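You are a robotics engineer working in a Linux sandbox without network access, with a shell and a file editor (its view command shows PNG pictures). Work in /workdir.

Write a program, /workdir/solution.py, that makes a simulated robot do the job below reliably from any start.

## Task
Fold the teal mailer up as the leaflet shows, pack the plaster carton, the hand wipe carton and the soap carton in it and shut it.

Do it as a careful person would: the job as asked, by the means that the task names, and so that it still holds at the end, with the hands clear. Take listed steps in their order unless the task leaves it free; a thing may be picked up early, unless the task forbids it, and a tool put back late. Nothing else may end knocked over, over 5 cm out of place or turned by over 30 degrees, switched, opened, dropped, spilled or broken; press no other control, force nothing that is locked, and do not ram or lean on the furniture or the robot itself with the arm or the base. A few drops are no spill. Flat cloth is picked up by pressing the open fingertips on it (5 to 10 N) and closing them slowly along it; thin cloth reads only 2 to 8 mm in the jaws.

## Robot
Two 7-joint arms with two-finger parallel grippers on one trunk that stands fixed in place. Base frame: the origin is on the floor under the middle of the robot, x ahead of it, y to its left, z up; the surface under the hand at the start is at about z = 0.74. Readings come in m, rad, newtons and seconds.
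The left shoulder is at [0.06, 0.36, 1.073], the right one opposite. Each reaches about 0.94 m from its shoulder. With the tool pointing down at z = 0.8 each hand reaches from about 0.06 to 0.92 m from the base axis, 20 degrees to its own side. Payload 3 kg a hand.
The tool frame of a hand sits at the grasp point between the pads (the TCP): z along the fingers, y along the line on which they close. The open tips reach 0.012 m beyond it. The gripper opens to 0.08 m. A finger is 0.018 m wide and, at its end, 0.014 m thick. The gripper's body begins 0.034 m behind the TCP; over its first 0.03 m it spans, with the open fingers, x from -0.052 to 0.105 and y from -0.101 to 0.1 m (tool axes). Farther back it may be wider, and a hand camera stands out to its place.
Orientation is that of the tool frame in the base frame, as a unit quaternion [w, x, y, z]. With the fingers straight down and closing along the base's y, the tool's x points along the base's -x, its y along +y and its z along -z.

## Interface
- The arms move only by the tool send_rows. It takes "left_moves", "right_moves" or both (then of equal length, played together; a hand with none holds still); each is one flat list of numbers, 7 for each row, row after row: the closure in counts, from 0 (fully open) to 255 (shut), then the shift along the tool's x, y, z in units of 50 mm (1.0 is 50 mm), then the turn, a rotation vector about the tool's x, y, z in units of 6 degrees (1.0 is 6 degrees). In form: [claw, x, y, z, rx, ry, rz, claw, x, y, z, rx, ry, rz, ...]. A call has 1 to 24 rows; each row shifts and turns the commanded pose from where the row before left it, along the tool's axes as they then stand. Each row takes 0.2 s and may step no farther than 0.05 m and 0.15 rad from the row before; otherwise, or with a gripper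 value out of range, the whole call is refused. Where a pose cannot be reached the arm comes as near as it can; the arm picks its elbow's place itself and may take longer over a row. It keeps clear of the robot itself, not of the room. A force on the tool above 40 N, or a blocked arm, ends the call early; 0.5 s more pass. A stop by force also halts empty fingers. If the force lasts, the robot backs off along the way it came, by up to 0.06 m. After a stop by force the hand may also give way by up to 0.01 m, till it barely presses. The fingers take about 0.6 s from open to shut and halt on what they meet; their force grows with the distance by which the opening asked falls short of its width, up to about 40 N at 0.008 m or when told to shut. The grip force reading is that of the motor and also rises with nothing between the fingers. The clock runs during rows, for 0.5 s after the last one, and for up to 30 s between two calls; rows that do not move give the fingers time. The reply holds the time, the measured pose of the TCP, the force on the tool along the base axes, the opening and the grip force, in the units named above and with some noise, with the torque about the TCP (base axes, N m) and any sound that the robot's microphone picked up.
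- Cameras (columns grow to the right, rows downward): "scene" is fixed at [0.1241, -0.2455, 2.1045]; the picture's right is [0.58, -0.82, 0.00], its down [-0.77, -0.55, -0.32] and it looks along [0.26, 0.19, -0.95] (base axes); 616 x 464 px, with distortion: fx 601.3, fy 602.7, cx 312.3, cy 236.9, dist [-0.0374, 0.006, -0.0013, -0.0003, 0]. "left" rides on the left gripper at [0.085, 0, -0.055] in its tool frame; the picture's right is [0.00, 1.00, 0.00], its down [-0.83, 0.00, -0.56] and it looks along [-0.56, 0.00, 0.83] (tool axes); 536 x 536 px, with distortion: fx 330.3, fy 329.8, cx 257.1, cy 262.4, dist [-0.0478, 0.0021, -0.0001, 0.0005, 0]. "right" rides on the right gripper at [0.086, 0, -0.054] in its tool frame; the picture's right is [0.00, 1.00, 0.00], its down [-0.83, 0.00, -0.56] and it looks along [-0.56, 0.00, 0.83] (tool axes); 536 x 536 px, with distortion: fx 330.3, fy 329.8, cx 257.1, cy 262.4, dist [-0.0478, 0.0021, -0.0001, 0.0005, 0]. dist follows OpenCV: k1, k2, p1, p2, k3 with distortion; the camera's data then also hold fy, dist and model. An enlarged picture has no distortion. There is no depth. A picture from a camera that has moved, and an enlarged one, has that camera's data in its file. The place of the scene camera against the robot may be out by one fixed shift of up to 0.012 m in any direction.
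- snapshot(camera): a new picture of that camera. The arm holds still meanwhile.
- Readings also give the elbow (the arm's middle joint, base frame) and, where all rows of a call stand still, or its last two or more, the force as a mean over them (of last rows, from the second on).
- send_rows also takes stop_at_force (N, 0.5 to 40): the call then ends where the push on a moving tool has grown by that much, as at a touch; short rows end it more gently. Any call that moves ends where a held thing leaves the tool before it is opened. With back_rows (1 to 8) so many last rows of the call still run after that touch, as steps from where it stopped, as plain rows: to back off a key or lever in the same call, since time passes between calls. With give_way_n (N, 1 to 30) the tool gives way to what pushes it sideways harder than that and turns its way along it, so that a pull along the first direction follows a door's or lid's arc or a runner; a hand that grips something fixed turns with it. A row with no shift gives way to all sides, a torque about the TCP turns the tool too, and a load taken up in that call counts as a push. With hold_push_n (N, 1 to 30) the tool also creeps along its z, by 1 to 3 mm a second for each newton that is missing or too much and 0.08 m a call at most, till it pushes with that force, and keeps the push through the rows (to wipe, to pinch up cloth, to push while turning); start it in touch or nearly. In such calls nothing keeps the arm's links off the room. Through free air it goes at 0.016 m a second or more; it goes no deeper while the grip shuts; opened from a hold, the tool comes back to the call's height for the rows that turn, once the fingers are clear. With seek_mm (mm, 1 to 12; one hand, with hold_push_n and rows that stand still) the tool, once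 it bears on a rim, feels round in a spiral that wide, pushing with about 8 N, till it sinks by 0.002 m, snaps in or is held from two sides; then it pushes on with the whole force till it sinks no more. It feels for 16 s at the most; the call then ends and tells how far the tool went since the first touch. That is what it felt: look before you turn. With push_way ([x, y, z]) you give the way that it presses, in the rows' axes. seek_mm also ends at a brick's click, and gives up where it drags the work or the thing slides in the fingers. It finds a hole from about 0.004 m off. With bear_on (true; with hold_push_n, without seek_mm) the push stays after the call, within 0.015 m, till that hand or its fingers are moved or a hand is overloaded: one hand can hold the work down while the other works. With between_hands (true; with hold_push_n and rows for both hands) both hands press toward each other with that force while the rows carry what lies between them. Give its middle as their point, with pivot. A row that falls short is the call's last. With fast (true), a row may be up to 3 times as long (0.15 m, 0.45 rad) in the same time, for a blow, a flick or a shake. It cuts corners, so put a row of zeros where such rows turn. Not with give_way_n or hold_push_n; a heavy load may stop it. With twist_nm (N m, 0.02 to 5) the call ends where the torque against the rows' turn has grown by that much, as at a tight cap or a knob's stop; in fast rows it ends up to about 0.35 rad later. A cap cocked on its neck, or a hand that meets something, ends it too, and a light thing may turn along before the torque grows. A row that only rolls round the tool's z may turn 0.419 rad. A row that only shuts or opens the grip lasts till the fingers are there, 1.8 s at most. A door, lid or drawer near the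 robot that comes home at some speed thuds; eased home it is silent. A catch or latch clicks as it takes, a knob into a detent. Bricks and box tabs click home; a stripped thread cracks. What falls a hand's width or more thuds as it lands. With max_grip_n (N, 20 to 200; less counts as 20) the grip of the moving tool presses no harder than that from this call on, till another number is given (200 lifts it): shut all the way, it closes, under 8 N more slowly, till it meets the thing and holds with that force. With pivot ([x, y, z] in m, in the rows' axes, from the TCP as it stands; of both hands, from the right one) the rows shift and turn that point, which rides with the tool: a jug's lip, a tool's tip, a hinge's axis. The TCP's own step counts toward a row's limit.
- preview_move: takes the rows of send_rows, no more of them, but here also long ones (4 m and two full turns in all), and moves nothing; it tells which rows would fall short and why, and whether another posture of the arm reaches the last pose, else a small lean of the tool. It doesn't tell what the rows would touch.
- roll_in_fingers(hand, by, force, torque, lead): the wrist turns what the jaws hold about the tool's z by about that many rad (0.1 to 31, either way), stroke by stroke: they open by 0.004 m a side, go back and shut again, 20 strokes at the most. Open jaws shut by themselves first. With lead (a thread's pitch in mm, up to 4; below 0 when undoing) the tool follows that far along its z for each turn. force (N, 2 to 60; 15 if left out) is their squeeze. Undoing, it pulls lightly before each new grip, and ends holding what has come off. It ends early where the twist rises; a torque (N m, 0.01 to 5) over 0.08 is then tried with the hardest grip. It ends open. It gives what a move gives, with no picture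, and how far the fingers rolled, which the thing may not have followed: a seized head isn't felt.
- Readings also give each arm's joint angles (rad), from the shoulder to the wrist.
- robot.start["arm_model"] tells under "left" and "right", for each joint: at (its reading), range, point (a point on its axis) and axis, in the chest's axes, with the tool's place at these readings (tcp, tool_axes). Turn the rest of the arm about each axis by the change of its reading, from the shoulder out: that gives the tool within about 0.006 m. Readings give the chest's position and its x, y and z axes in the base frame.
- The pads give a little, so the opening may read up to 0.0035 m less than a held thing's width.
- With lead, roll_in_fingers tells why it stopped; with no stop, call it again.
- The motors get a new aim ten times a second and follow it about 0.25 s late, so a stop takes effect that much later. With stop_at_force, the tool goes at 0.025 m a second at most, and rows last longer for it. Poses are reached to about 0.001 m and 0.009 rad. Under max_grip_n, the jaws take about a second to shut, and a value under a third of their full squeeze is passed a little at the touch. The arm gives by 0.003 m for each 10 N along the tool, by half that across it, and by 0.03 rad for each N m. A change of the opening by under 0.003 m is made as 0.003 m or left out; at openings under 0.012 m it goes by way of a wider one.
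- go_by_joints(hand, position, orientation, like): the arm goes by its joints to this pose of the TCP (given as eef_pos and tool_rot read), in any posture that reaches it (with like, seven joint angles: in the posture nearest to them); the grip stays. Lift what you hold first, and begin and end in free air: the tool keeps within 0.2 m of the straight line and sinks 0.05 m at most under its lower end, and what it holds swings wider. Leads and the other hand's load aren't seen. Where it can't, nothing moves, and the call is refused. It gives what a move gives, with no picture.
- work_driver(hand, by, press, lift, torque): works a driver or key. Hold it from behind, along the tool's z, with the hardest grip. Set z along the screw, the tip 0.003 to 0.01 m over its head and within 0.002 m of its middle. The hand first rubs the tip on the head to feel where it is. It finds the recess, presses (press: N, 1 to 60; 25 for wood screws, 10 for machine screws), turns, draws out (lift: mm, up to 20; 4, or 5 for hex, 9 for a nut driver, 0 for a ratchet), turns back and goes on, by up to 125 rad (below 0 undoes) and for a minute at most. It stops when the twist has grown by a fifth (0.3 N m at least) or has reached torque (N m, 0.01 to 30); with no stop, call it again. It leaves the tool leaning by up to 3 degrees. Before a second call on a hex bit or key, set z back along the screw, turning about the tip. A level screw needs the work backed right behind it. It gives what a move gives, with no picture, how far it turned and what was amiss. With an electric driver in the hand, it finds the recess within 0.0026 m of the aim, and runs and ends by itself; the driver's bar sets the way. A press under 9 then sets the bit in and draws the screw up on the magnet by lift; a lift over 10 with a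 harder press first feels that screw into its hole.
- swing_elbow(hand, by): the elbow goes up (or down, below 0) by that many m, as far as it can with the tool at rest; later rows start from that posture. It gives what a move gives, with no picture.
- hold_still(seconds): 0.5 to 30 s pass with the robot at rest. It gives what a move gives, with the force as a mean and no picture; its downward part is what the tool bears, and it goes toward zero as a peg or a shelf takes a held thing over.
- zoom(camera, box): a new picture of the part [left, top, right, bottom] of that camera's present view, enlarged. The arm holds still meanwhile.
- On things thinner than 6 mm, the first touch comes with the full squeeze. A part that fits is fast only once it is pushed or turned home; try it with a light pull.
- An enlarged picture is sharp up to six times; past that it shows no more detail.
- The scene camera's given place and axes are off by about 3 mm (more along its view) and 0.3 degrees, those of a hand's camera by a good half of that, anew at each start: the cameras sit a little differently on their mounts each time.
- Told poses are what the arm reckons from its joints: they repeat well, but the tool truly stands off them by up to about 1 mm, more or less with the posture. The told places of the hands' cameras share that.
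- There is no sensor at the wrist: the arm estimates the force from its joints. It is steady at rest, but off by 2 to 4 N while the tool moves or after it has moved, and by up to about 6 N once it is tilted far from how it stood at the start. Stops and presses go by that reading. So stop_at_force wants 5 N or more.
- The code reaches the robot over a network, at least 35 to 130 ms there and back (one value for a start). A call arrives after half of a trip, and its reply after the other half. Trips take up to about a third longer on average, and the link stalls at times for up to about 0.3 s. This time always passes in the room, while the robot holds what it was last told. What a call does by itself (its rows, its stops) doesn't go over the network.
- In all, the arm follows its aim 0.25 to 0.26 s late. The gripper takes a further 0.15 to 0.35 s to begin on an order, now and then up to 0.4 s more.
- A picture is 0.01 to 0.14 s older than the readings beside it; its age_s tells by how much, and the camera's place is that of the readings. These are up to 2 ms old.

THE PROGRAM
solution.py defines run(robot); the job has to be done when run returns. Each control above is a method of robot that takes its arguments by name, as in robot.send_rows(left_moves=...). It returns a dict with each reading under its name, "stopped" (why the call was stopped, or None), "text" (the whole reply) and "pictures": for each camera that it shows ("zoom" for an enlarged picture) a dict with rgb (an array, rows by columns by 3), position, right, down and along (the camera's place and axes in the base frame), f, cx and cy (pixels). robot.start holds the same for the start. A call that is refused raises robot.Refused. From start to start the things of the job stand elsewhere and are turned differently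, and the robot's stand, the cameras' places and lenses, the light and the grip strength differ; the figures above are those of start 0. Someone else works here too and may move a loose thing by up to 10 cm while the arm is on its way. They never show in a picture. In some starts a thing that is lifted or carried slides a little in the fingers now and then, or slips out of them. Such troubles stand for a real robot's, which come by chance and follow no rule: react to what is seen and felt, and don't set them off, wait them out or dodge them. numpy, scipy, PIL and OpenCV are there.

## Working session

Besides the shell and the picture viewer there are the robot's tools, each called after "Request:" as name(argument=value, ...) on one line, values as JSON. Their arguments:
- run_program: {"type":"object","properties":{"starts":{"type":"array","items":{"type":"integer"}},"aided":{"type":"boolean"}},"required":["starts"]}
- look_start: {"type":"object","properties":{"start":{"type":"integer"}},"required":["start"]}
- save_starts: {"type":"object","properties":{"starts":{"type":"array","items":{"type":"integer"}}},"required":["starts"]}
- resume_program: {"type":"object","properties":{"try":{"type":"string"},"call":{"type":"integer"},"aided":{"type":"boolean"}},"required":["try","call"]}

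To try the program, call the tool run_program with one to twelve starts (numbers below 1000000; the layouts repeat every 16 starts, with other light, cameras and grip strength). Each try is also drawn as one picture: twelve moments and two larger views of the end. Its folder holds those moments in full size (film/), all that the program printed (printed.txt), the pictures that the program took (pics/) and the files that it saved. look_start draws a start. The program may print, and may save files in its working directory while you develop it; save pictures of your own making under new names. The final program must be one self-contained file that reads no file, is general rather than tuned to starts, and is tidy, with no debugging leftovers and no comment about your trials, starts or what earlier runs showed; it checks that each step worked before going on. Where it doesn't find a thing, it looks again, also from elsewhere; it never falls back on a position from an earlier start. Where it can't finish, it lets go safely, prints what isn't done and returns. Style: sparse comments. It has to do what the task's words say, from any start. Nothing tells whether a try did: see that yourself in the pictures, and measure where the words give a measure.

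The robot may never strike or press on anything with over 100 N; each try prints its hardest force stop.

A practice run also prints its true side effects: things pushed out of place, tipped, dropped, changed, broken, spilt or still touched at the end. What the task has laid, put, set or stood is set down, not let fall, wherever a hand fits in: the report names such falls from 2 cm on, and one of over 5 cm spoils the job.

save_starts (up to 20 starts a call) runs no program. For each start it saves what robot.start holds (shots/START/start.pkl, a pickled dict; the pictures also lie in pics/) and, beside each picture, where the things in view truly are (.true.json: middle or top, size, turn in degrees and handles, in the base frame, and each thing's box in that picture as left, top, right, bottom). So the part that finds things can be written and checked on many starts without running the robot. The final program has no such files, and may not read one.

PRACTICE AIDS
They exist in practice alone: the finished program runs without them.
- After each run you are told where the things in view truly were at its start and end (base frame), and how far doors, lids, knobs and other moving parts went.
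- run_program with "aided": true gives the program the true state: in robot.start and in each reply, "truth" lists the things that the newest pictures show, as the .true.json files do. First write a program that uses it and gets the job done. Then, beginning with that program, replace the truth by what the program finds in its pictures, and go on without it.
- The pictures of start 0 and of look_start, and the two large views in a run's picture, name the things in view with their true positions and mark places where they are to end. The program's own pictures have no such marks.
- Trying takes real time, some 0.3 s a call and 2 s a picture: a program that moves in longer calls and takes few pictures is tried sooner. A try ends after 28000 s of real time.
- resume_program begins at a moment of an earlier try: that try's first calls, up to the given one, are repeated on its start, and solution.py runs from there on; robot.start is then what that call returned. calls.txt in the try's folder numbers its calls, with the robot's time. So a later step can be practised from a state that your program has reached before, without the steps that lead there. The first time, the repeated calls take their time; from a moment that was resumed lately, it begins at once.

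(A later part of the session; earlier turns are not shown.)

Request:
run_program(starts=[0,1,2,3,4,5,6,7], aided=true)

```text
start 0: the program crashed; ended at 8 s after 3 calls; force stops 0; side effects: none; picture: runs/069_start0/film.png
truly, at the start (base frame, m): teal mailer middle [0.519, -0.082, 0.741], turned 75.0 degrees; plaster carton middle [0.383, -0.421, 0.748], turned 111.0 degrees; teal mailer inside top [0.515, -0.081, 0.743], turned 75.0 degrees; hand wipe carton middle [0.496, -0.496, 0.748], turned 161.0 degrees; soap carton middle [0.415, 0.149, 0.748], turned 72.0 degrees; teal mailer left inner wall middle [0.467, -0.269, 0.741], turned to 0.0 degrees (shut 90.0, open 0.0); teal mailer left wall top middle [0.476, -0.238, 0.741], turned to 0.0 degrees (shut 90.0, open 0.0); teal mailer right lid wing middle [0.379, 0.072, 0.741], turned to 0.0 degrees (shut 90.0, open 0.0); teal mailer right back ear middle [0.469, 0.06, 0.741], turned to 0.0 degrees (shut 90.0, open 0.0); teal mailer left outer wall middle [0.484, -0.207, 0.741], turned to -0.0 degrees (shut 90.0, open 0.0); teal mailer lid middle [0.351, -0.035, 0.741], turned to -0.0 degrees (shut 90.0, open 0.0); teal mailer back wall middle [0.434, -0.058, 0.741], turned to -0.0 degrees (shut 90.0, open 0.0); teal mailer left front ear middle [0.57, -0.224, 0.741], turned to -0.0 degrees (shut 90.0, open 0.0); teal mailer left back ear middle [0.403, -0.178, 0.741], turned to 0.0 degrees (shut 90.0, open 0.0); teal mailer right outer wall middle [0.554, 0.043, 0.741], turned to -0.0 degrees (shut 90.0, open 0.0); teal mailer tuck flap middle [0.271, -0.013, 0.741], turned to -0.0 degrees (shut 90.0, open 0.0)
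truly, at the end (base frame, m): teal mailer middle [0.519, -0.082, 0.741], turned 75.0 degrees; plaster carton middle [0.383, -0.421, 0.748], turned 111.0 degrees; teal mailer inside top [0.515, -0.081, 0.743], turned 75.0 degrees; hand wipe carton middle [0.496, -0.496, 0.748], turned 161.0 degrees; soap carton middle [0.415, 0.149, 0.748], turned 72.0 degrees; teal mailer left inner wall middle [0.467, -0.269, 0.741], turned to 0.0 degrees (shut 90.0, open 0.0); teal mailer right inner wall middle [0.571, 0.105, 0.741], turned to 0.0 degrees (shut 90.0, open 0.0); teal mailer left wall top middle [0.476, -0.238, 0.741], turned to 0.0 degrees (shut 90.0, open 0.0); teal mailer left front ear middle [0.57, -0.224, 0.741], turned to -0.0 degrees (shut 90.0, open 0.0); teal mailer left outer wall middle [0.484, -0.207, 0.741], turned to -0.0 degrees (shut 90.0, open 0.0); teal mailer right wall top middle [0.562, 0.075, 0.741], turned to 0.0 degrees (shut 90.0, open 0.0); folded staff t-shirt middle [0.538, 0.438, 0.769], turned -89.0 degrees; teal mailer right back ear middle [0.469, 0.06, 0.741], turned to 0.0 degrees (shut 90.0, open 0.0); teal mailer right outer wall middle [0.554, 0.043, 0.741], turned to -0.0 degrees (shut 90.0, open 0.0); folded staff t-shirt middle [0.546, 0.441, 0.749], turned -91.0 degrees; teal mailer left back ear middle [0.403, -0.178, 0.741], turned to 0.0 degrees (shut 90.0, open 0.0)
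truly, parts that move: teal mailer left inner wall turns from 90 (shut) to 0 (open) degrees: 0 at the start, 0 to 0 on the way, 0 at the end; teal mailer left wall top turns from 90 (shut) to 0 (open) degrees: 0 at the start, 0 to 0 on the way, 0 at the end; teal mailer right lid wing turns from 90 (shut) to 0 (open) degrees: 0 at the start, 0 to 0 on the way, 0 at the end; teal mailer right back ear turns from 90 (shut) to 0 (open) degrees: 0 at the start, 0 to 0 on the way, 0 at the end; teal mailer left outer wall turns from 90 (shut) to 0 (open) degrees: -0 at the start, -0 to -0 on the way, -0 at the end; teal mailer lid turns from 90 (shut) to 0 (open) degrees: -0 at the start, -0 to -0 on the way, -0 at the end; teal mailer back wall turns from 90 (shut) to 0 (open) degrees: -0 at the start, -0 to -0 on the way, -0 at the end; teal mailer left front ear turns from 90 (shut) to 0 (open) degrees: -0 at the start, -0 to -0 on the way, -0 at the end
Traceback (most recent call last):
  File "solution.py", line 223, in run
    shot('survey', ('left', 'right', 'scene'))
    ~~~~^^^^^^^^^^^^^^^^^^^^^^^^^^^^^^^^^^^^^^
  File "solution.py", line 220, in shot
    r = robot.snapshot(camera=cam); log.append(dict(tag=tag, cam=cam, pic=r['pictures'][cam], truth=r.get('truth'), pose=A.pose(cam) if cam != 'scene' else None, clock=r['clock']))
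                                                                                                                                                                        ~^^^^^^^^^
KeyError: 'clock'

start 1: the program crashed; ended at 8 s after 3 calls; force stops 0; side effects: none; picture: runs/069_start1/film.png
truly, at the start (base frame, m): teal mailer middle [0.543, -0.048, 0.741], turned 116.0 degrees; plaster carton middle [0.426, -0.449, 0.748], turned -25.0 degrees; teal mailer inside top [0.539, -0.05, 0.743], turned 116.0 degrees; hand wipe carton middle [0.558, -0.341, 0.748], turned 172.0 degrees; soap carton middle [0.393, 0.213, 0.748], turned -142.0 degrees; teal mailer left lid wing middle [0.433, -0.224, 0.741], turned to 0.0 degrees (shut 90.0, open 0.0); teal mailer right back ear middle [0.411, 0.026, 0.741], turned to 0.0 degrees (shut 90.0, open 0.0); teal mailer right outer wall middle [0.487, 0.069, 0.741], turned to -0.0 degrees (shut 90.0, open 0.0); teal mailer right wall top middle [0.473, 0.098, 0.741], turned to 0.0 degrees (shut 90.0, open 0.0); teal mailer right lid wing middle [0.337, -0.024, 0.741], turned to 0.0 degrees (shut 90.0, open 0.0); teal mailer right inner wall middle [0.459, 0.127, 0.741], turned to 0.0 degrees (shut 90.0, open 0.0); teal mailer left back ear middle [0.519, -0.197, 0.741], turned to 0.0 degrees (shut 90.0, open 0.0); teal mailer back wall middle [0.464, -0.086, 0.741], turned to -0.0 degrees (shut 90.0, open 0.0); teal mailer lid middle [0.386, -0.124, 0.741], turned to -0.0 degrees (shut 90.0, open 0.0); teal mailer right front ear middle [0.568, 0.101, 0.741], turned to -0.0 degrees (shut 90.0, open 0.0); teal mailer left inner wall middle [0.627, -0.223, 0.741], turned to 0.0 degrees (shut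 90.0, open 0.0)
truly, at the end (base frame, m): teal mailer middle [0.543, -0.048, 0.741], turned 116.0 degrees; plaster carton middle [0.426, -0.449, 0.748], turned -25.0 degrees; teal mailer inside top [0.539, -0.05, 0.743], turned 116.0 degrees; hand wipe carton middle [0.558, -0.341, 0.748], turned 172.0 degrees; soap carton middle [0.393, 0.213, 0.748], turned -142.0 degrees; teal mailer right front ear middle [0.568, 0.101, 0.741], turned to -0.0 degrees (shut 90.0, open 0.0); teal mailer right inner wall middle [0.459, 0.127, 0.741], turned to 0.0 degrees (shut 90.0, open 0.0); teal mailer right wall top middle [0.473, 0.098, 0.741], turned to 0.0 degrees (shut 90.0, open 0.0); teal mailer left inner wall middle [0.627, -0.223, 0.741], turned to 0.0 degrees (shut 90.0, open 0.0); teal mailer left back ear middle [0.519, -0.197, 0.741], turned to 0.0 degrees (shut 90.0, open 0.0); teal mailer left lid wing middle [0.433, -0.224, 0.741], turned to 0.0 degrees (shut 90.0, open 0.0); teal mailer right outer wall middle [0.487, 0.069, 0.741], turned to -0.0 degrees (shut 90.0, open 0.0); teal mailer left wall top middle [0.614, -0.194, 0.741], turned to 0.0 degrees (shut 90.0, open 0.0); teal mailer left outer wall middle [0.599, -0.165, 0.741], turned to -0.0 degrees (shut 90.0, open 0.0); folded staff t-shirt middle [0.488, 0.488, 0.769], turned -89.0 degrees; teal mailer right back ear middle [0.411, 0.026, 0.741], turned to 0.0 degrees (shut 90.0, open 0.0)
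truly, parts that move: teal mailer left lid wing turns from 90 (shut) to 0 (open) degrees: 0 at the start, 0 to 0 on the way, 0 at the end; teal mailer right back ear turns from 90 (shut) to 0 (open) degrees: 0 at the start, 0 to 0 on the way, 0 at the end; teal mailer right outer wall turns from 90 (shut) to 0 (open) degrees: -0 at the start, -0 to -0 on the way, -0 at the end; teal mailer right wall top turns from 90 (shut) to 0 (open) degrees: 0 at the start, 0 to 0 on the way, 0 at the end; teal mailer right lid wing turns from 90 (shut) to 0 (open) degrees: 0 at the start, 0 to 0 on the way, 0 at the end; teal mailer right inner wall turns from 90 (shut) to 0 (open) degrees: 0 at the start, 0 to 0 on the way, 0 at the end; teal mailer left back ear turns from 90 (shut) to 0 (open) degrees: 0 at the start, 0 to 0 on the way, 0 at the end; teal mailer back wall turns from 90 (shut) to 0 (open) degrees: -0 at the start, -0 to -0 on the way, -0 at the end
Traceback (most recent call last):
  File "solution.py", line 223, in run
    shot('survey', ('left', 'right', 'scene'))
    ~~~~^^^^^^^^^^^^^^^^^^^^^^^^^^^^^^^^^^^^^^
  File "solution.py", line 220, in shot
    r = robot.snapshot(camera=cam); log.append(dict(tag=tag, cam=cam, pic=r['pictures'][cam], truth=r.get('truth'), pose=A.pose(cam) if cam != 'scene' else None, clock=r['clock']))
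                                                                                                                                                                        ~^^^^^^^^^
KeyError: 'clock'

start 2: the program crashed; ended at 8 s after 3 calls; force stops 0; side effects: none; picture: runs/069_start2/film.png
truly, at the start (base frame, m): teal mailer middle [0.531, -0.167, 0.741], turned 8.0 degrees; plaster carton middle [0.41, -0.396, 0.748], turned -55.0 degrees; teal mailer inside top [0.531, -0.163, 0.743], turned 8.0 degrees; hand wipe carton middle [0.604, -0.377, 0.748], turned -104.0 degrees; soap carton middle [0.355, 0.201, 0.748], turned 92.0 degrees; teal mailer tuck flap middle [0.497, 0.088, 0.741], turned to -0.0 degrees (shut 90.0, open 0.0); teal mailer lid middle [0.508, 0.006, 0.741], turned to -0.0 degrees (shut 90.0, open 0.0); teal mailer left lid wing middle [0.398, -0.007, 0.741], turned to 0.0 degrees (shut 90.0, open 0.0); teal mailer right lid wing middle [0.618, 0.022, 0.741], turned to 0.0 degrees (shut 90.0, open 0.0); teal mailer back wall middle [0.52, -0.079, 0.741], turned to -0.0 degrees (shut 90.0, open 0.0); teal mailer front wall middle [0.543, -0.254, 0.741], turned to 0.0 degrees (shut 90.0, open 0.0); teal mailer left back ear middle [0.397, -0.097, 0.741], turned to 0.0 degrees (shut 90.0, open 0.0); teal mailer left front ear middle [0.42, -0.269, 0.741], turned to -0.0 degrees (shut 90.0, open 0.0); teal mailer right back ear middle [0.642, -0.064, 0.741], turned to 0.0 degrees (shut 90.0, open 0.0); teal mailer right front ear middle [0.665, -0.236, 0.741], turned to -0.0 degrees (shut 90.0, open 0.0); teal mailer left outer wall middle [0.403, -0.184, 0.741], turned to -0.0 degrees (shut 90.0, open 0.0)
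truly, at the end (base frame, m): teal mailer middle [0.531, -0.167, 0.741], turned 8.0 degrees; plaster carton middle [0.41, -0.396, 0.748], turned -55.0 degrees; teal mailer inside top [0.531, -0.163, 0.743], turned 8.0 degrees; hand wipe carton middle [0.604, -0.377, 0.748], turned -104.0 degrees; soap carton middle [0.355, 0.201, 0.748], turned 92.0 degrees; teal mailer front wall middle [0.543, -0.254, 0.741], turned to 0.0 degrees (shut 90.0, open 0.0); teal mailer left front ear middle [0.42, -0.269, 0.741], turned to -0.0 degrees (shut 90.0, open 0.0); teal mailer tuck flap middle [0.497, 0.088, 0.741], turned to -0.0 degrees (shut 90.0, open 0.0); teal mailer right front ear middle [0.665, -0.236, 0.741], turned to -0.0 degrees (shut 90.0, open 0.0); teal mailer left outer wall middle [0.403, -0.184, 0.741], turned to -0.0 degrees (shut 90.0, open 0.0); teal mailer right lid wing middle [0.618, 0.022, 0.741], turned to 0.0 degrees (shut 90.0, open 0.0); teal mailer lid middle [0.508, 0.006, 0.741], turned to -0.0 degrees (shut 90.0, open 0.0); teal mailer right outer wall middle [0.66, -0.149, 0.741], turned to -0.0 degrees (shut 90.0, open 0.0); teal mailer left wall top middle [0.37, -0.188, 0.741], turned to 0.0 degrees (shut 90.0, open 0.0); teal mailer right wall top middle [0.692, -0.145, 0.741], turned to 0.0 degrees (shut 90.0, open 0.0); teal mailer left inner wall middle [0.339, -0.192, 0.741], turned to 0.0 degrees (shut 90.0, open 0.0)
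truly, parts that move: teal mailer tuck flap turns from 90 (shut) to 0 (open) degrees: -0 at the start, -0 to -0 on the way, -0 at the end; teal mailer lid turns from 90 (shut) to 0 (open) degrees: -0 at the start, -0 to -0 on the way, -0 at the end; teal mailer left lid wing turns from 90 (shut) to 0 (open) degrees: 0 at the start, 0 to 0 on the way, 0 at the end; teal mailer right lid wing turns from 90 (shut) to 0 (open) degrees: 0 at the start, 0 to 0 on the way, 0 at the end; teal mailer back wall turns from 90 (shut) to 0 (open) degrees: -0 at the start, -0 to -0 on the way, -0 at the end; teal mailer front wall turns from 90 (shut) to 0 (open) degrees: 0 at the start, 0 to 0 on the way, 0 at the end; teal mailer left back ear turns from 90 (shut) to 0 (open) degrees: 0 at the start, 0 to 0 on the way, 0 at the end; teal mailer left front ear turns from 90 (shut) to 0 (open) degrees: -0 at the start, -0 to -0 on the way, -0 at the end
Traceback (most recent call last):
  File "solution.py", line 223, in run
    shot('survey', ('left', 'right', 'scene'))
    ~~~~^^^^^^^^^^^^^^^^^^^^^^^^^^^^^^^^^^^^^^
  File "solution.py", line 220, in shot
    r = robot.snapshot(camera=cam); log.append(dict(tag=tag, cam=cam, pic=r['pictures'][cam], truth=r.get('truth'), pose=A.pose(cam) if cam != 'scene' else None, clock=r['clock']))
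                                                                                                                                                                        ~^^^^^^^^^
KeyError: 'clock'

start 3: the program crashed; ended at 9 s after 3 calls; force stops 0; side effects: none; picture: runs/069_start3/film.png
truly, at the start (base frame, m): teal mailer middle [0.466, -0.084, 0.741], turned -95.0 degrees; plaster carton middle [0.374, -0.377, 0.748], turned -62.0 degrees; teal mailer inside top [0.47, -0.084, 0.743], turned -95.0 degrees; hand wipe carton middle [0.607, -0.408, 0.748], turned 44.0 degrees; soap carton middle [0.61, 0.153, 0.748], turned -102.0 degrees; teal mailer left outer wall middle [0.478, 0.046, 0.741], turned to -0.0 degrees (shut 90.0, open 0.0); teal mailer left wall top middle [0.481, 0.078, 0.741], turned to 0.0 degrees (shut 90.0, open 0.0); teal mailer left inner wall middle [0.484, 0.11, 0.741], turned to 0.0 degrees (shut 90.0, open 0.0); teal mailer left back ear middle [0.564, 0.031, 0.741], turned to 0.0 degrees (shut 90.0, open 0.0); teal mailer left front ear middle [0.391, 0.047, 0.741], turned to -0.0 degrees (shut 90.0, open 0.0); teal mailer back wall middle [0.554, -0.092, 0.741], turned to -0.0 degrees (shut 90.0, open 0.0); teal mailer front wall middle [0.379, -0.076, 0.741], turned to 0.0 degrees (shut 90.0, open 0.0); teal mailer left lid wing middle [0.651, 0.01, 0.741], turned to 0.0 degrees (shut 90.0, open 0.0); teal mailer lid middle [0.64, -0.1, 0.741], turned to -0.0 degrees (shut 90.0, open 0.0); teal mailer right inner wall middle [0.448, -0.277, 0.741], turned to 0.0 degrees (shut 90.0, open 0.0); teal mailer right outer wall middle [0.454, -0.213, 0.741], turned to -0.0 degrees (shut 90.0, open 0.0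)
truly, at the end (base frame, m): teal mailer middle [0.466, -0.084, 0.741], turned -95.0 degrees; plaster carton middle [0.374, -0.377, 0.748], turned -62.0 degrees; teal mailer inside top [0.47, -0.084, 0.743], turned -95.0 degrees; hand wipe carton middle [0.607, -0.408, 0.748], turned 44.0 degrees; soap carton middle [0.61, 0.153, 0.748], turned -102.0 degrees; teal mailer right inner wall middle [0.448, -0.277, 0.741], turned to 0.0 degrees (shut 90.0, open 0.0); teal mailer left inner wall middle [0.484, 0.11, 0.741], turned to 0.0 degrees (shut 90.0, open 0.0); teal mailer right back ear middle [0.541, -0.215, 0.741], turned to 0.0 degrees (shut 90.0, open 0.0); teal mailer right wall top middle [0.451, -0.245, 0.741], turned to 0.0 degrees (shut 90.0, open 0.0); teal mailer right outer wall middle [0.454, -0.213, 0.741], turned to -0.0 degrees (shut 90.0, open 0.0); teal mailer left wall top middle [0.481, 0.078, 0.741], turned to 0.0 degrees (shut 90.0, open 0.0); teal mailer right lid wing middle [0.631, -0.21, 0.741], turned to 0.0 degrees (shut 90.0, open 0.0); teal mailer left outer wall middle [0.478, 0.046, 0.741], turned to -0.0 degrees (shut 90.0, open 0.0); teal mailer left back ear middle [0.564, 0.031, 0.741], turned to 0.0 degrees (shut 90.0, open 0.0); folded staff t-shirt middle [0.538, 0.488, 0.769], turned -89.0 degrees; teal mailer right front ear middle [0.368, -0.199, 0.741], turned to -0.0 degrees (shut 90.0, open 0.0)
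truly, parts that move: teal mailer left outer wall turns from 90 (shut) to 0 (open) degrees: -0 at the start, -0 to -0 on the way, -0 at the end; teal mailer left wall top turns from 90 (shut) to 0 (open) degrees: 0 at the start, 0 to 0 on the way, 0 at the end; teal mailer left inner wall turns from 90 (shut) to 0 (open) degrees: 0 at the start, 0 to 0 on the way, 0 at the end; teal mailer left back ear turns from 90 (shut) to 0 (open) degrees: 0 at the start, 0 to 0 on the way, 0 at the end; teal mailer left front ear turns from 90 (shut) to 0 (open) degrees: -0 at the start, -0 to -0 on the way, -0 at the end; teal mailer back wall turns from 90 (shut) to 0 (open) degrees: -0 at the start, -0 to -0 on the way, -0 at the end; teal mailer front wall turns from 90 (shut) to 0 (open) degrees: 0 at the start, 0 to 0 on the way, 0 at the end; teal mailer left lid wing turns from 90 (shut) to 0 (open) degrees: 0 at the start, 0 to 0 on the way, 0 at the end
Traceback (most recent call last):
  File "solution.py", line 223, in run
    shot('survey', ('left', 'right', 'scene'))
    ~~~~^^^^^^^^^^^^^^^^^^^^^^^^^^^^^^^^^^^^^^
  File "solution.py", line 220, in shot
    r = robot.snapshot(camera=cam); log.append(dict(tag=tag, cam=cam, pic=r['pictures'][cam], truth=r.get('truth'), pose=A.pose(cam) if cam != 'scene' else None, clock=r['clock']))
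                                                                                                                                                                        ~^^^^^^^^^
KeyError: 'clock'

start 4: the program crashed; ended at 8 s after 3 calls; force stops 0; side effects: none; picture: runs/069_start4/film.png
truly, at the start (base frame, m): teal mailer middle [0.492, -0.251, 0.741], turned -71.0 degrees; plaster carton middle [0.437, -0.51, 0.748], turned -141.0 degrees; teal mailer inside top [0.496, -0.25, 0.743], turned -71.0 degrees; hand wipe carton middle [0.335, -0.358, 0.748], turned 128.0 degrees; soap carton middle [0.343, 0.065, 0.748], turned 94.0 degrees; teal mailer left back ear middle [0.534, -0.106, 0.741], turned to 0.0 degrees (shut 90.0, open 0.0); teal mailer left lid wing middle [0.622, -0.09, 0.741], turned to 0.0 degrees (shut 90.0, open 0.0); teal mailer left outer wall middle [0.45, -0.128, 0.741], turned to -0.0 degrees (shut 90.0, open 0.0); teal mailer left wall top middle [0.44, -0.098, 0.741], turned to 0.0 degrees (shut 90.0, open 0.0); teal mailer left inner wall middle [0.429, -0.068, 0.741], turned to 0.0 degrees (shut 90.0, open 0.0); teal mailer back wall middle [0.576, -0.223, 0.741], turned to -0.0 degrees (shut 90.0, open 0.0); teal mailer lid middle [0.657, -0.195, 0.741], turned to -0.0 degrees (shut 90.0, open 0.0); teal mailer left front ear middle [0.37, -0.163, 0.741], turned to -0.0 degrees (shut 90.0, open 0.0); teal mailer tuck flap middle [0.736, -0.168, 0.741], turned to -0.0 degrees (shut 90.0, open 0.0); teal mailer front wall middle [0.409, -0.28, 0.741], turned to 0.0 degrees (shut 90.0, open 0.0); teal mailer right back ear middle [0.614, -0.34, 0.741], turned to 0.0 degrees (shut 90.0, open 0.0)
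truly, at the end (base frame, m): teal mailer middle [0.492, -0.251, 0.741], turned -71.0 degrees; plaster carton middle [0.437, -0.51, 0.748], turned -141.0 degrees; teal mailer inside top [0.496, -0.25, 0.743], turned -71.0 degrees; hand wipe carton middle [0.335, -0.358, 0.748], turned 128.0 degrees; soap carton middle [0.343, 0.065, 0.748], turned 94.0 degrees; teal mailer right outer wall middle [0.534, -0.374, 0.741], turned to -0.0 degrees (shut 90.0, open 0.0); teal mailer right wall top middle [0.545, -0.405, 0.741], turned to 0.0 degrees (shut 90.0, open 0.0); teal mailer right back ear middle [0.614, -0.34, 0.741], turned to 0.0 degrees (shut 90.0, open 0.0); teal mailer right inner wall middle [0.555, -0.435, 0.741], turned to 0.0 degrees (shut 90.0, open 0.0); teal mailer right front ear middle [0.45, -0.396, 0.741], turned to -0.0 degrees (shut 90.0, open 0.0); teal mailer back wall middle [0.576, -0.223, 0.741], turned to -0.0 degrees (shut 90.0, open 0.0); teal mailer front wall middle [0.409, -0.28, 0.741], turned to 0.0 degrees (shut 90.0, open 0.0); teal mailer right lid wing middle [0.694, -0.299, 0.741], turned to 0.0 degrees (shut 90.0, open 0.0); folded staff t-shirt middle [0.489, 0.438, 0.769], turned -89.0 degrees; teal mailer lid middle [0.657, -0.195, 0.741], turned to -0.0 degrees (shut 90.0, open 0.0); folded staff t-shirt middle [0.496, 0.441, 0.749], turned -91.0 degrees
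truly, parts that move: teal mailer left back ear turns from 90 (shut) to 0 (open) degrees: 0 at the start, 0 to 0 on the way, 0 at the end; teal mailer left lid wing turns from 90 (shut) to 0 (open) degrees: 0 at the start, 0 to 0 on the way, 0 at the end; teal mailer left outer wall turns from 90 (shut) to 0 (open) degrees: -0 at the start, -0 to -0 on the way, -0 at the end; teal mailer left wall top turns from 90 (shut) to 0 (open) degrees: 0 at the start, 0 to 0 on the way, 0 at the end; teal mailer left inner wall turns from 90 (shut) to 0 (open) degrees: 0 at the start, 0 to 0 on the way, 0 at the end; teal mailer back wall turns from 90 (shut) to 0 (open) degrees: -0 at the start, -0 to -0 on the way, -0 at the end; teal mailer lid turns from 90 (shut) to 0 (open) degrees: -0 at the start, -0 to -0 on the way, -0 at the end; teal mailer left front ear turns from 90 (shut) to 0 (open) degrees: -0 at the start, -0 to -0 on the way, -0 at the end
Traceback (most recent call last):
  File "solution.py", line 223, in run
    shot('survey', ('left', 'right', 'scene'))
    ~~~~^^^^^^^^^^^^^^^^^^^^^^^^^^^^^^^^^^^^^^
  File "solution.py", line 220, in shot
    r = robot.snapshot(camera=cam); log.append(dict(tag=tag, cam=cam, pic=r['pictures'][cam], truth=r.get('truth'), pose=A.pose(cam) if cam != 'scene' else None, clock=r['clock']))
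                                                                                                                                                                        ~^^^^^^^^^
KeyError: 'clock'

start 5: the program crashed; ended at 7 s after 3 calls; force stops 0; side effects: none; picture: runs/069_start5/film.png
truly, at the start (base frame, m): teal mailer middle [0.537, 0.024, 0.741], turned -98.0 degrees; plaster carton middle [0.382, -0.226, 0.748], turned -114.0 degrees; teal mailer inside top [0.541, 0.023, 0.743], turned -98.0 degrees; hand wipe carton middle [0.523, -0.311, 0.748], turned -146.0 degrees; soap carton middle [0.386, 0.25, 0.748], turned -46.0 degrees; teal mailer left front ear middle [0.469, 0.159, 0.741], turned to -0.0 degrees (shut 90.0, open 0.0); teal mailer left wall top middle [0.56, 0.185, 0.741], turned to 0.0 degrees (shut 90.0, open 0.0); teal mailer left inner wall middle [0.564, 0.216, 0.741], turned to 0.0 degrees (shut 90.0, open 0.0); teal mailer left outer wall middle [0.555, 0.153, 0.741], turned to -0.0 degrees (shut 90.0, open 0.0); teal mailer right inner wall middle [0.509, -0.168, 0.741], turned to 0.0 degrees (shut 90.0, open 0.0); teal mailer right wall top middle [0.514, -0.137, 0.741], turned to 0.0 degrees (shut 90.0, open 0.0); teal mailer right back ear middle [0.605, -0.111, 0.741], turned to 0.0 degrees (shut 90.0, open 0.0); teal mailer front wall middle [0.45, 0.036, 0.741], turned to 0.0 degrees (shut 90.0, open 0.0); teal mailer left back ear middle [0.64, 0.134, 0.741], turned to 0.0 degrees (shut 90.0, open 0.0); teal mailer right outer wall middle [0.518, -0.105, 0.741], turned to -0.0 degrees (shut 90.0, open 0.0); teal mailer right lid wing middle [0.695, -0.111, 0.741], turned to 0.0 degrees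 (shut 90.0, open 0.0)
truly, at the end (base frame, m): teal mailer middle [0.537, 0.024, 0.741], turned -98.0 degrees; plaster carton middle [0.382, -0.226, 0.748], turned -114.0 degrees; teal mailer inside top [0.541, 0.023, 0.743], turned -98.0 degrees; hand wipe carton middle [0.523, -0.311, 0.748], turned -146.0 degrees; soap carton middle [0.386, 0.25, 0.748], turned -46.0 degrees; teal mailer left inner wall middle [0.564, 0.216, 0.741], turned to 0.0 degrees (shut 90.0, open 0.0); teal mailer left wall top middle [0.56, 0.185, 0.741], turned to 0.0 degrees (shut 90.0, open 0.0); teal mailer left outer wall middle [0.555, 0.153, 0.741], turned to -0.0 degrees (shut 90.0, open 0.0); teal mailer left front ear middle [0.469, 0.159, 0.741], turned to -0.0 degrees (shut 90.0, open 0.0); teal mailer left back ear middle [0.64, 0.134, 0.741], turned to 0.0 degrees (shut 90.0, open 0.0); teal mailer right inner wall middle [0.509, -0.168, 0.741], turned to 0.0 degrees (shut 90.0, open 0.0); teal mailer front wall middle [0.45, 0.036, 0.741], turned to 0.0 degrees (shut 90.0, open 0.0); teal mailer right wall top middle [0.514, -0.137, 0.741], turned to 0.0 degrees (shut 90.0, open 0.0); teal mailer left lid wing middle [0.726, 0.109, 0.741], turned to 0.0 degrees (shut 90.0, open 0.0); teal mailer back wall middle [0.624, 0.011, 0.741], turned to -0.0 degrees (shut 90.0, open 0.0); teal mailer right outer wall middle [0.518, -0.105, 0.741], turned to -0.0 degrees (shut 90.0, open 0.0)
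truly, parts that move: teal mailer left front ear turns from 90 (shut) to 0 (open) degrees: -0 at the start, -0 to -0 on the way, -0 at the end; teal mailer left wall top turns from 90 (shut) to 0 (open) degrees: 0 at the start, 0 to 0 on the way, 0 at the end; teal mailer left inner wall turns from 90 (shut) to 0 (open) degrees: 0 at the start, 0 to 0 on the way, 0 at the end; teal mailer left outer wall turns from 90 (shut) to 0 (open) degrees: -0 at the start, -0 to -0 on the way, -0 at the end; teal mailer right inner wall turns from 90 (shut) to 0 (open) degrees: 0 at the start, 0 to 0 on the way, 0 at the end; teal mailer right wall top turns from 90 (shut) to 0 (open) degrees: 0 at the start, 0 to 0 on the way, 0 at the end; teal mailer right back ear turns from 90 (shut) to 0 (open) degrees: 0 at the start, 0 to 0 on the way, 0 at the end; teal mailer front wall turns from 90 (shut) to 0 (open) degrees: 0 at the start, 0 to 0 on the way, 0 at the end
Traceback (most recent call last):
  File "solution.py", line 223, in run
    shot('survey', ('left', 'right', 'scene'))
    ~~~~^^^^^^^^^^^^^^^^^^^^^^^^^^^^^^^^^^^^^^
  File "solution.py", line 220, in shot
    r = robot.snapshot(camera=cam); log.append(dict(tag=tag, cam=cam, pic=r['pictures'][cam], truth=r.get('truth'), pose=A.pose(cam) if cam != 'scene' else None, clock=r['clock']))
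                                                                                                                                                                        ~^^^^^^^^^
KeyError: 'clock'

start 6: the program crashed; ended at 8 s after 3 calls; force stops 0; side effects: none; picture: runs/069_start6/film.png
truly, at the start (base frame, m): teal mailer middle [0.467, -0.154, 0.741], turned 28.0 degrees; plaster carton middle [0.4, -0.401, 0.748], turned 119.0 degrees; teal mailer inside top [0.465, -0.15, 0.743], turned 28.0 degrees; hand wipe carton middle [0.525, -0.401, 0.748], turned -84.0 degrees; soap carton middle [0.497, 0.302, 0.748], turned -145.0 degrees; teal mailer right inner wall middle [0.638, -0.061, 0.741], turned to 0.0 degrees (shut 90.0, open 0.0); teal mailer right back ear middle [0.534, -0.019, 0.741], turned to 0.0 degrees (shut 90.0, open 0.0); teal mailer right wall top middle [0.61, -0.076, 0.741], turned to 0.0 degrees (shut 90.0, open 0.0); teal mailer right outer wall middle [0.581, -0.092, 0.741], turned to -0.0 degrees (shut 90.0, open 0.0); teal mailer left front ear middle [0.4, -0.289, 0.741], turned to -0.0 degrees (shut 90.0, open 0.0); mailer leaflet middle [0.869, -0.056, 0.873], turned -91.0 degrees; teal mailer right lid wing middle [0.481, 0.053, 0.741], turned to 0.0 degrees (shut 90.0, open 0.0); teal mailer right front ear middle [0.617, -0.171, 0.741], turned to -0.0 degrees (shut 90.0, open 0.0); teal mailer front wall middle [0.509, -0.231, 0.741], turned to 0.0 degrees (shut 90.0, open 0.0); teal mailer left wall top middle [0.325, -0.231, 0.741], turned to 0.0 degrees (shut 90.0, open 0.0); teal mailer left outer wall middle [0.353, -0.216, 0.741], turned to -0.0 degrees (shut 90.0, open 0.0)
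truly, at the end (base frame, m): teal mailer middle [0.467, -0.154, 0.741], turned 28.0 degrees; plaster carton middle [0.4, -0.401, 0.748], turned 119.0 degrees; teal mailer inside top [0.465, -0.15, 0.743], turned 28.0 degrees; hand wipe carton middle [0.525, -0.401, 0.748], turned -84.0 degrees; soap carton middle [0.497, 0.302, 0.748], turned -145.0 degrees; teal mailer front wall middle [0.509, -0.231, 0.741], turned to 0.0 degrees (shut 90.0, open 0.0); teal mailer left front ear middle [0.4, -0.289, 0.741], turned to -0.0 degrees (shut 90.0, open 0.0); teal mailer right lid wing middle [0.481, 0.053, 0.741], turned to 0.0 degrees (shut 90.0, open 0.0); teal mailer right front ear middle [0.617, -0.171, 0.741], turned to -0.0 degrees (shut 90.0, open 0.0); teal mailer left outer wall middle [0.353, -0.216, 0.741], turned to -0.0 degrees (shut 90.0, open 0.0); teal mailer left wall top middle [0.325, -0.231, 0.741], turned to 0.0 degrees (shut 90.0, open 0.0); teal mailer right back ear middle [0.534, -0.019, 0.741], turned to 0.0 degrees (shut 90.0, open 0.0); teal mailer tuck flap middle [0.345, 0.072, 0.741], turned to -0.0 degrees (shut 90.0, open 0.0); teal mailer right outer wall middle [0.581, -0.092, 0.741], turned to -0.0 degrees (shut 90.0, open 0.0); teal mailer left inner wall middle [0.297, -0.246, 0.741], turned to 0.0 degrees (shut 90.0, open 0.0); teal mailer lid middle [0.384, 0.0, 0.741], turned to -0.0 degrees (shut 90.0, open 0.0)
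truly, parts that move: teal mailer right inner wall turns from 90 (shut) to 0 (open) degrees: 0 at the start, 0 to 0 on the way, 0 at the end; teal mailer right back ear turns from 90 (shut) to 0 (open) degrees: 0 at the start, 0 to 0 on the way, 0 at the end; teal mailer right wall top turns from 90 (shut) to 0 (open) degrees: 0 at the start, 0 to 0 on the way, 0 at the end; teal mailer right outer wall turns from 90 (shut) to 0 (open) degrees: -0 at the start, -0 to -0 on the way, -0 at the end; teal mailer left front ear turns from 90 (shut) to 0 (open) degrees: -0 at the start, -0 to -0 on the way, -0 at the end; teal mailer right lid wing turns from 90 (shut) to 0 (open) degrees: 0 at the start, 0 to 0 on the way, 0 at the end; teal mailer right front ear turns from 90 (shut) to 0 (open) degrees: -0 at the start, -0 to -0 on the way, -0 at the end; teal mailer front wall turns from 90 (shut) to 0 (open) degrees: 0 at the start, 0 to 0 on the way, 0 at the end
Traceback (most recent call last):
  File "solution.py", line 223, in run
    shot('survey', ('left', 'right', 'scene'))
    ~~~~^^^^^^^^^^^^^^^^^^^^^^^^^^^^^^^^^^^^^^
  File "solution.py", line 220, in shot
    r = robot.snapshot(camera=cam); log.append(dict(tag=tag, cam=cam, pic=r['pictures'][cam], truth=r.get('truth'), pose=A.pose(cam) if cam != 'scene' else None, clock=r['clock']))
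                                                                                                                                                                        ~^^^^^^^^^
KeyError: 'clock'

start 7: the program crashed; ended at 8 s after 3 calls; force stops 0; side effects: none; picture: runs/069_start7/film.png
truly, at the start (base frame, m): teal mailer middle [0.449, -0.073, 0.741], turned -60.0 degrees; plaster carton middle [0.388, -0.347, 0.748], turned -44.0 degrees; teal mailer inside top [0.452, -0.071, 0.743], turned -60.0 degrees; hand wipe carton middle [0.627, -0.317, 0.748], turned -43.0 degrees; soap carton middle [0.631, 0.228, 0.748], turned 107.0 degrees; teal mailer left back ear middle [0.462, 0.077, 0.741], turned to 0.0 degrees (shut 90.0, open 0.0); teal mailer left lid wing middle [0.546, 0.111, 0.741], turned to 0.0 degrees (shut 90.0, open 0.0); teal mailer left outer wall middle [0.384, 0.04, 0.741], turned to -0.0 degrees (shut 90.0, open 0.0); teal mailer left wall top middle [0.368, 0.068, 0.741], turned to 0.0 degrees (shut 90.0, open 0.0); teal mailer back wall middle [0.525, -0.029, 0.741], turned to -0.0 degrees (shut 90.0, open 0.0); teal mailer left inner wall middle [0.352, 0.095, 0.741], turned to 0.0 degrees (shut 90.0, open 0.0); teal mailer lid middle [0.6, 0.014, 0.741], turned to -0.0 degrees (shut 90.0, open 0.0); teal mailer left front ear middle [0.312, -0.009, 0.741], turned to -0.0 degrees (shut 90.0, open 0.0); teal mailer tuck flap middle [0.672, 0.055, 0.741], turned to -0.0 degrees (shut 90.0, open 0.0); teal mailer front wall middle [0.373, -0.117, 0.741], turned to 0.0 degrees (shut 90.0, open 0.0); teal mailer right inner wall middle [0.546, -0.241, 0.741], turned to 0.0 degrees (shut 90.0, open 0.0)
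truly, at the end (base frame, m): teal mailer middle [0.449, -0.073, 0.741], turned -60.0 degrees; plaster carton middle [0.388, -0.347, 0.748], turned -44.0 degrees; teal mailer inside top [0.452, -0.071, 0.743], turned -60.0 degrees; hand wipe carton middle [0.627, -0.317, 0.748], turned -43.0 degrees; soap carton middle [0.631, 0.228, 0.748], turned 107.0 degrees; teal mailer right inner wall middle [0.546, -0.241, 0.741], turned to 0.0 degrees (shut 90.0, open 0.0); teal mailer left lid wing middle [0.546, 0.111, 0.741], turned to 0.0 degrees (shut 90.0, open 0.0); teal mailer right wall top middle [0.53, -0.214, 0.741], turned to 0.0 degrees (shut 90.0, open 0.0); teal mailer right front ear middle [0.435, -0.223, 0.741], turned to -0.0 degrees (shut 90.0, open 0.0); teal mailer right outer wall middle [0.514, -0.186, 0.741], turned to -0.0 degrees (shut 90.0, open 0.0); teal mailer left back ear middle [0.462, 0.077, 0.741], turned to 0.0 degrees (shut 90.0, open 0.0); teal mailer right back ear middle [0.586, -0.137, 0.741], turned to 0.0 degrees (shut 90.0, open 0.0); teal mailer tuck flap middle [0.672, 0.055, 0.741], turned to -0.0 degrees (shut 90.0, open 0.0); teal mailer lid middle [0.6, 0.014, 0.741], turned to -0.0 degrees (shut 90.0, open 0.0); teal mailer left inner wall middle [0.352, 0.095, 0.741], turned to 0.0 degrees (shut 90.0, open 0.0); teal mailer left wall top middle [0.368, 0.068, 0.741], turned to 0.0 degrees (shut 90.0, open 0.0)
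truly, parts that move: teal mailer left back ear turns from 90 (shut) to 0 (open) degrees: 0 at the start, 0 to 0 on the way, 0 at the end; teal mailer left lid wing turns from 90 (shut) to 0 (open) degrees: 0 at the start, 0 to 0 on the way, 0 at the end; teal mailer left outer wall turns from 90 (shut) to 0 (open) degrees: -0 at the start, -0 to -0 on the way, -0 at the end; teal mailer left wall top turns from 90 (shut) to 0 (open) degrees: 0 at the start, 0 to 0 on the way, 0 at the end; teal mailer back wall turns from 90 (shut) to 0 (open) degrees: -0 at the start, -0 to -0 on the way, -0 at the end; teal mailer left inner wall turns from 90 (shut) to 0 (open) degrees: 0 at the start, 0 to 0 on the way, 0 at the end; teal mailer lid turns from 90 (shut) to 0 (open) degrees: -0 at the start, -0 to -0 on the way, -0 at the end; teal mailer left front ear turns from 90 (shut) to 0 (open) degrees: -0 at the start, -0 to -0 on the way, -0 at the end
Traceback (most recent call last):
  File "solution.py", line 223, in run
    shot('survey', ('left', 'right', 'scene'))
    ~~~~^^^^^^^^^^^^^^^^^^^^^^^^^^^^^^^^^^^^^^
  File "solution.py", line 220, in shot
    r = robot.snapshot(camera=cam); log.append(dict(tag=tag, cam=cam, pic=r['pictures'][cam], truth=r.get('truth'), pose=A.pose(cam) if cam != 'scene' else None, clock=r['clock']))
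                                                                                                                                                                        ~^^^^^^^^^
KeyError: 'clock'
```

```bash
cd /workdir; ls runs | tail -9; ls runs/$(ls runs | tail -1) runs/$(ls runs | tail -1)/pics | head -40
```

```text
068_start13
069_start0
069_start1
069_start2
069_start3
069_start4
069_start5
069_start6
069_start7
runs/069_start7:
calls.txt
film
film.png
pics
printed.txt
solution.py

runs/069_start7/pics:
000_left.json
000_left.png
000_right.json
000_right.png
000_scene.json
000_scene.png
004_left.json
004_left.png
```

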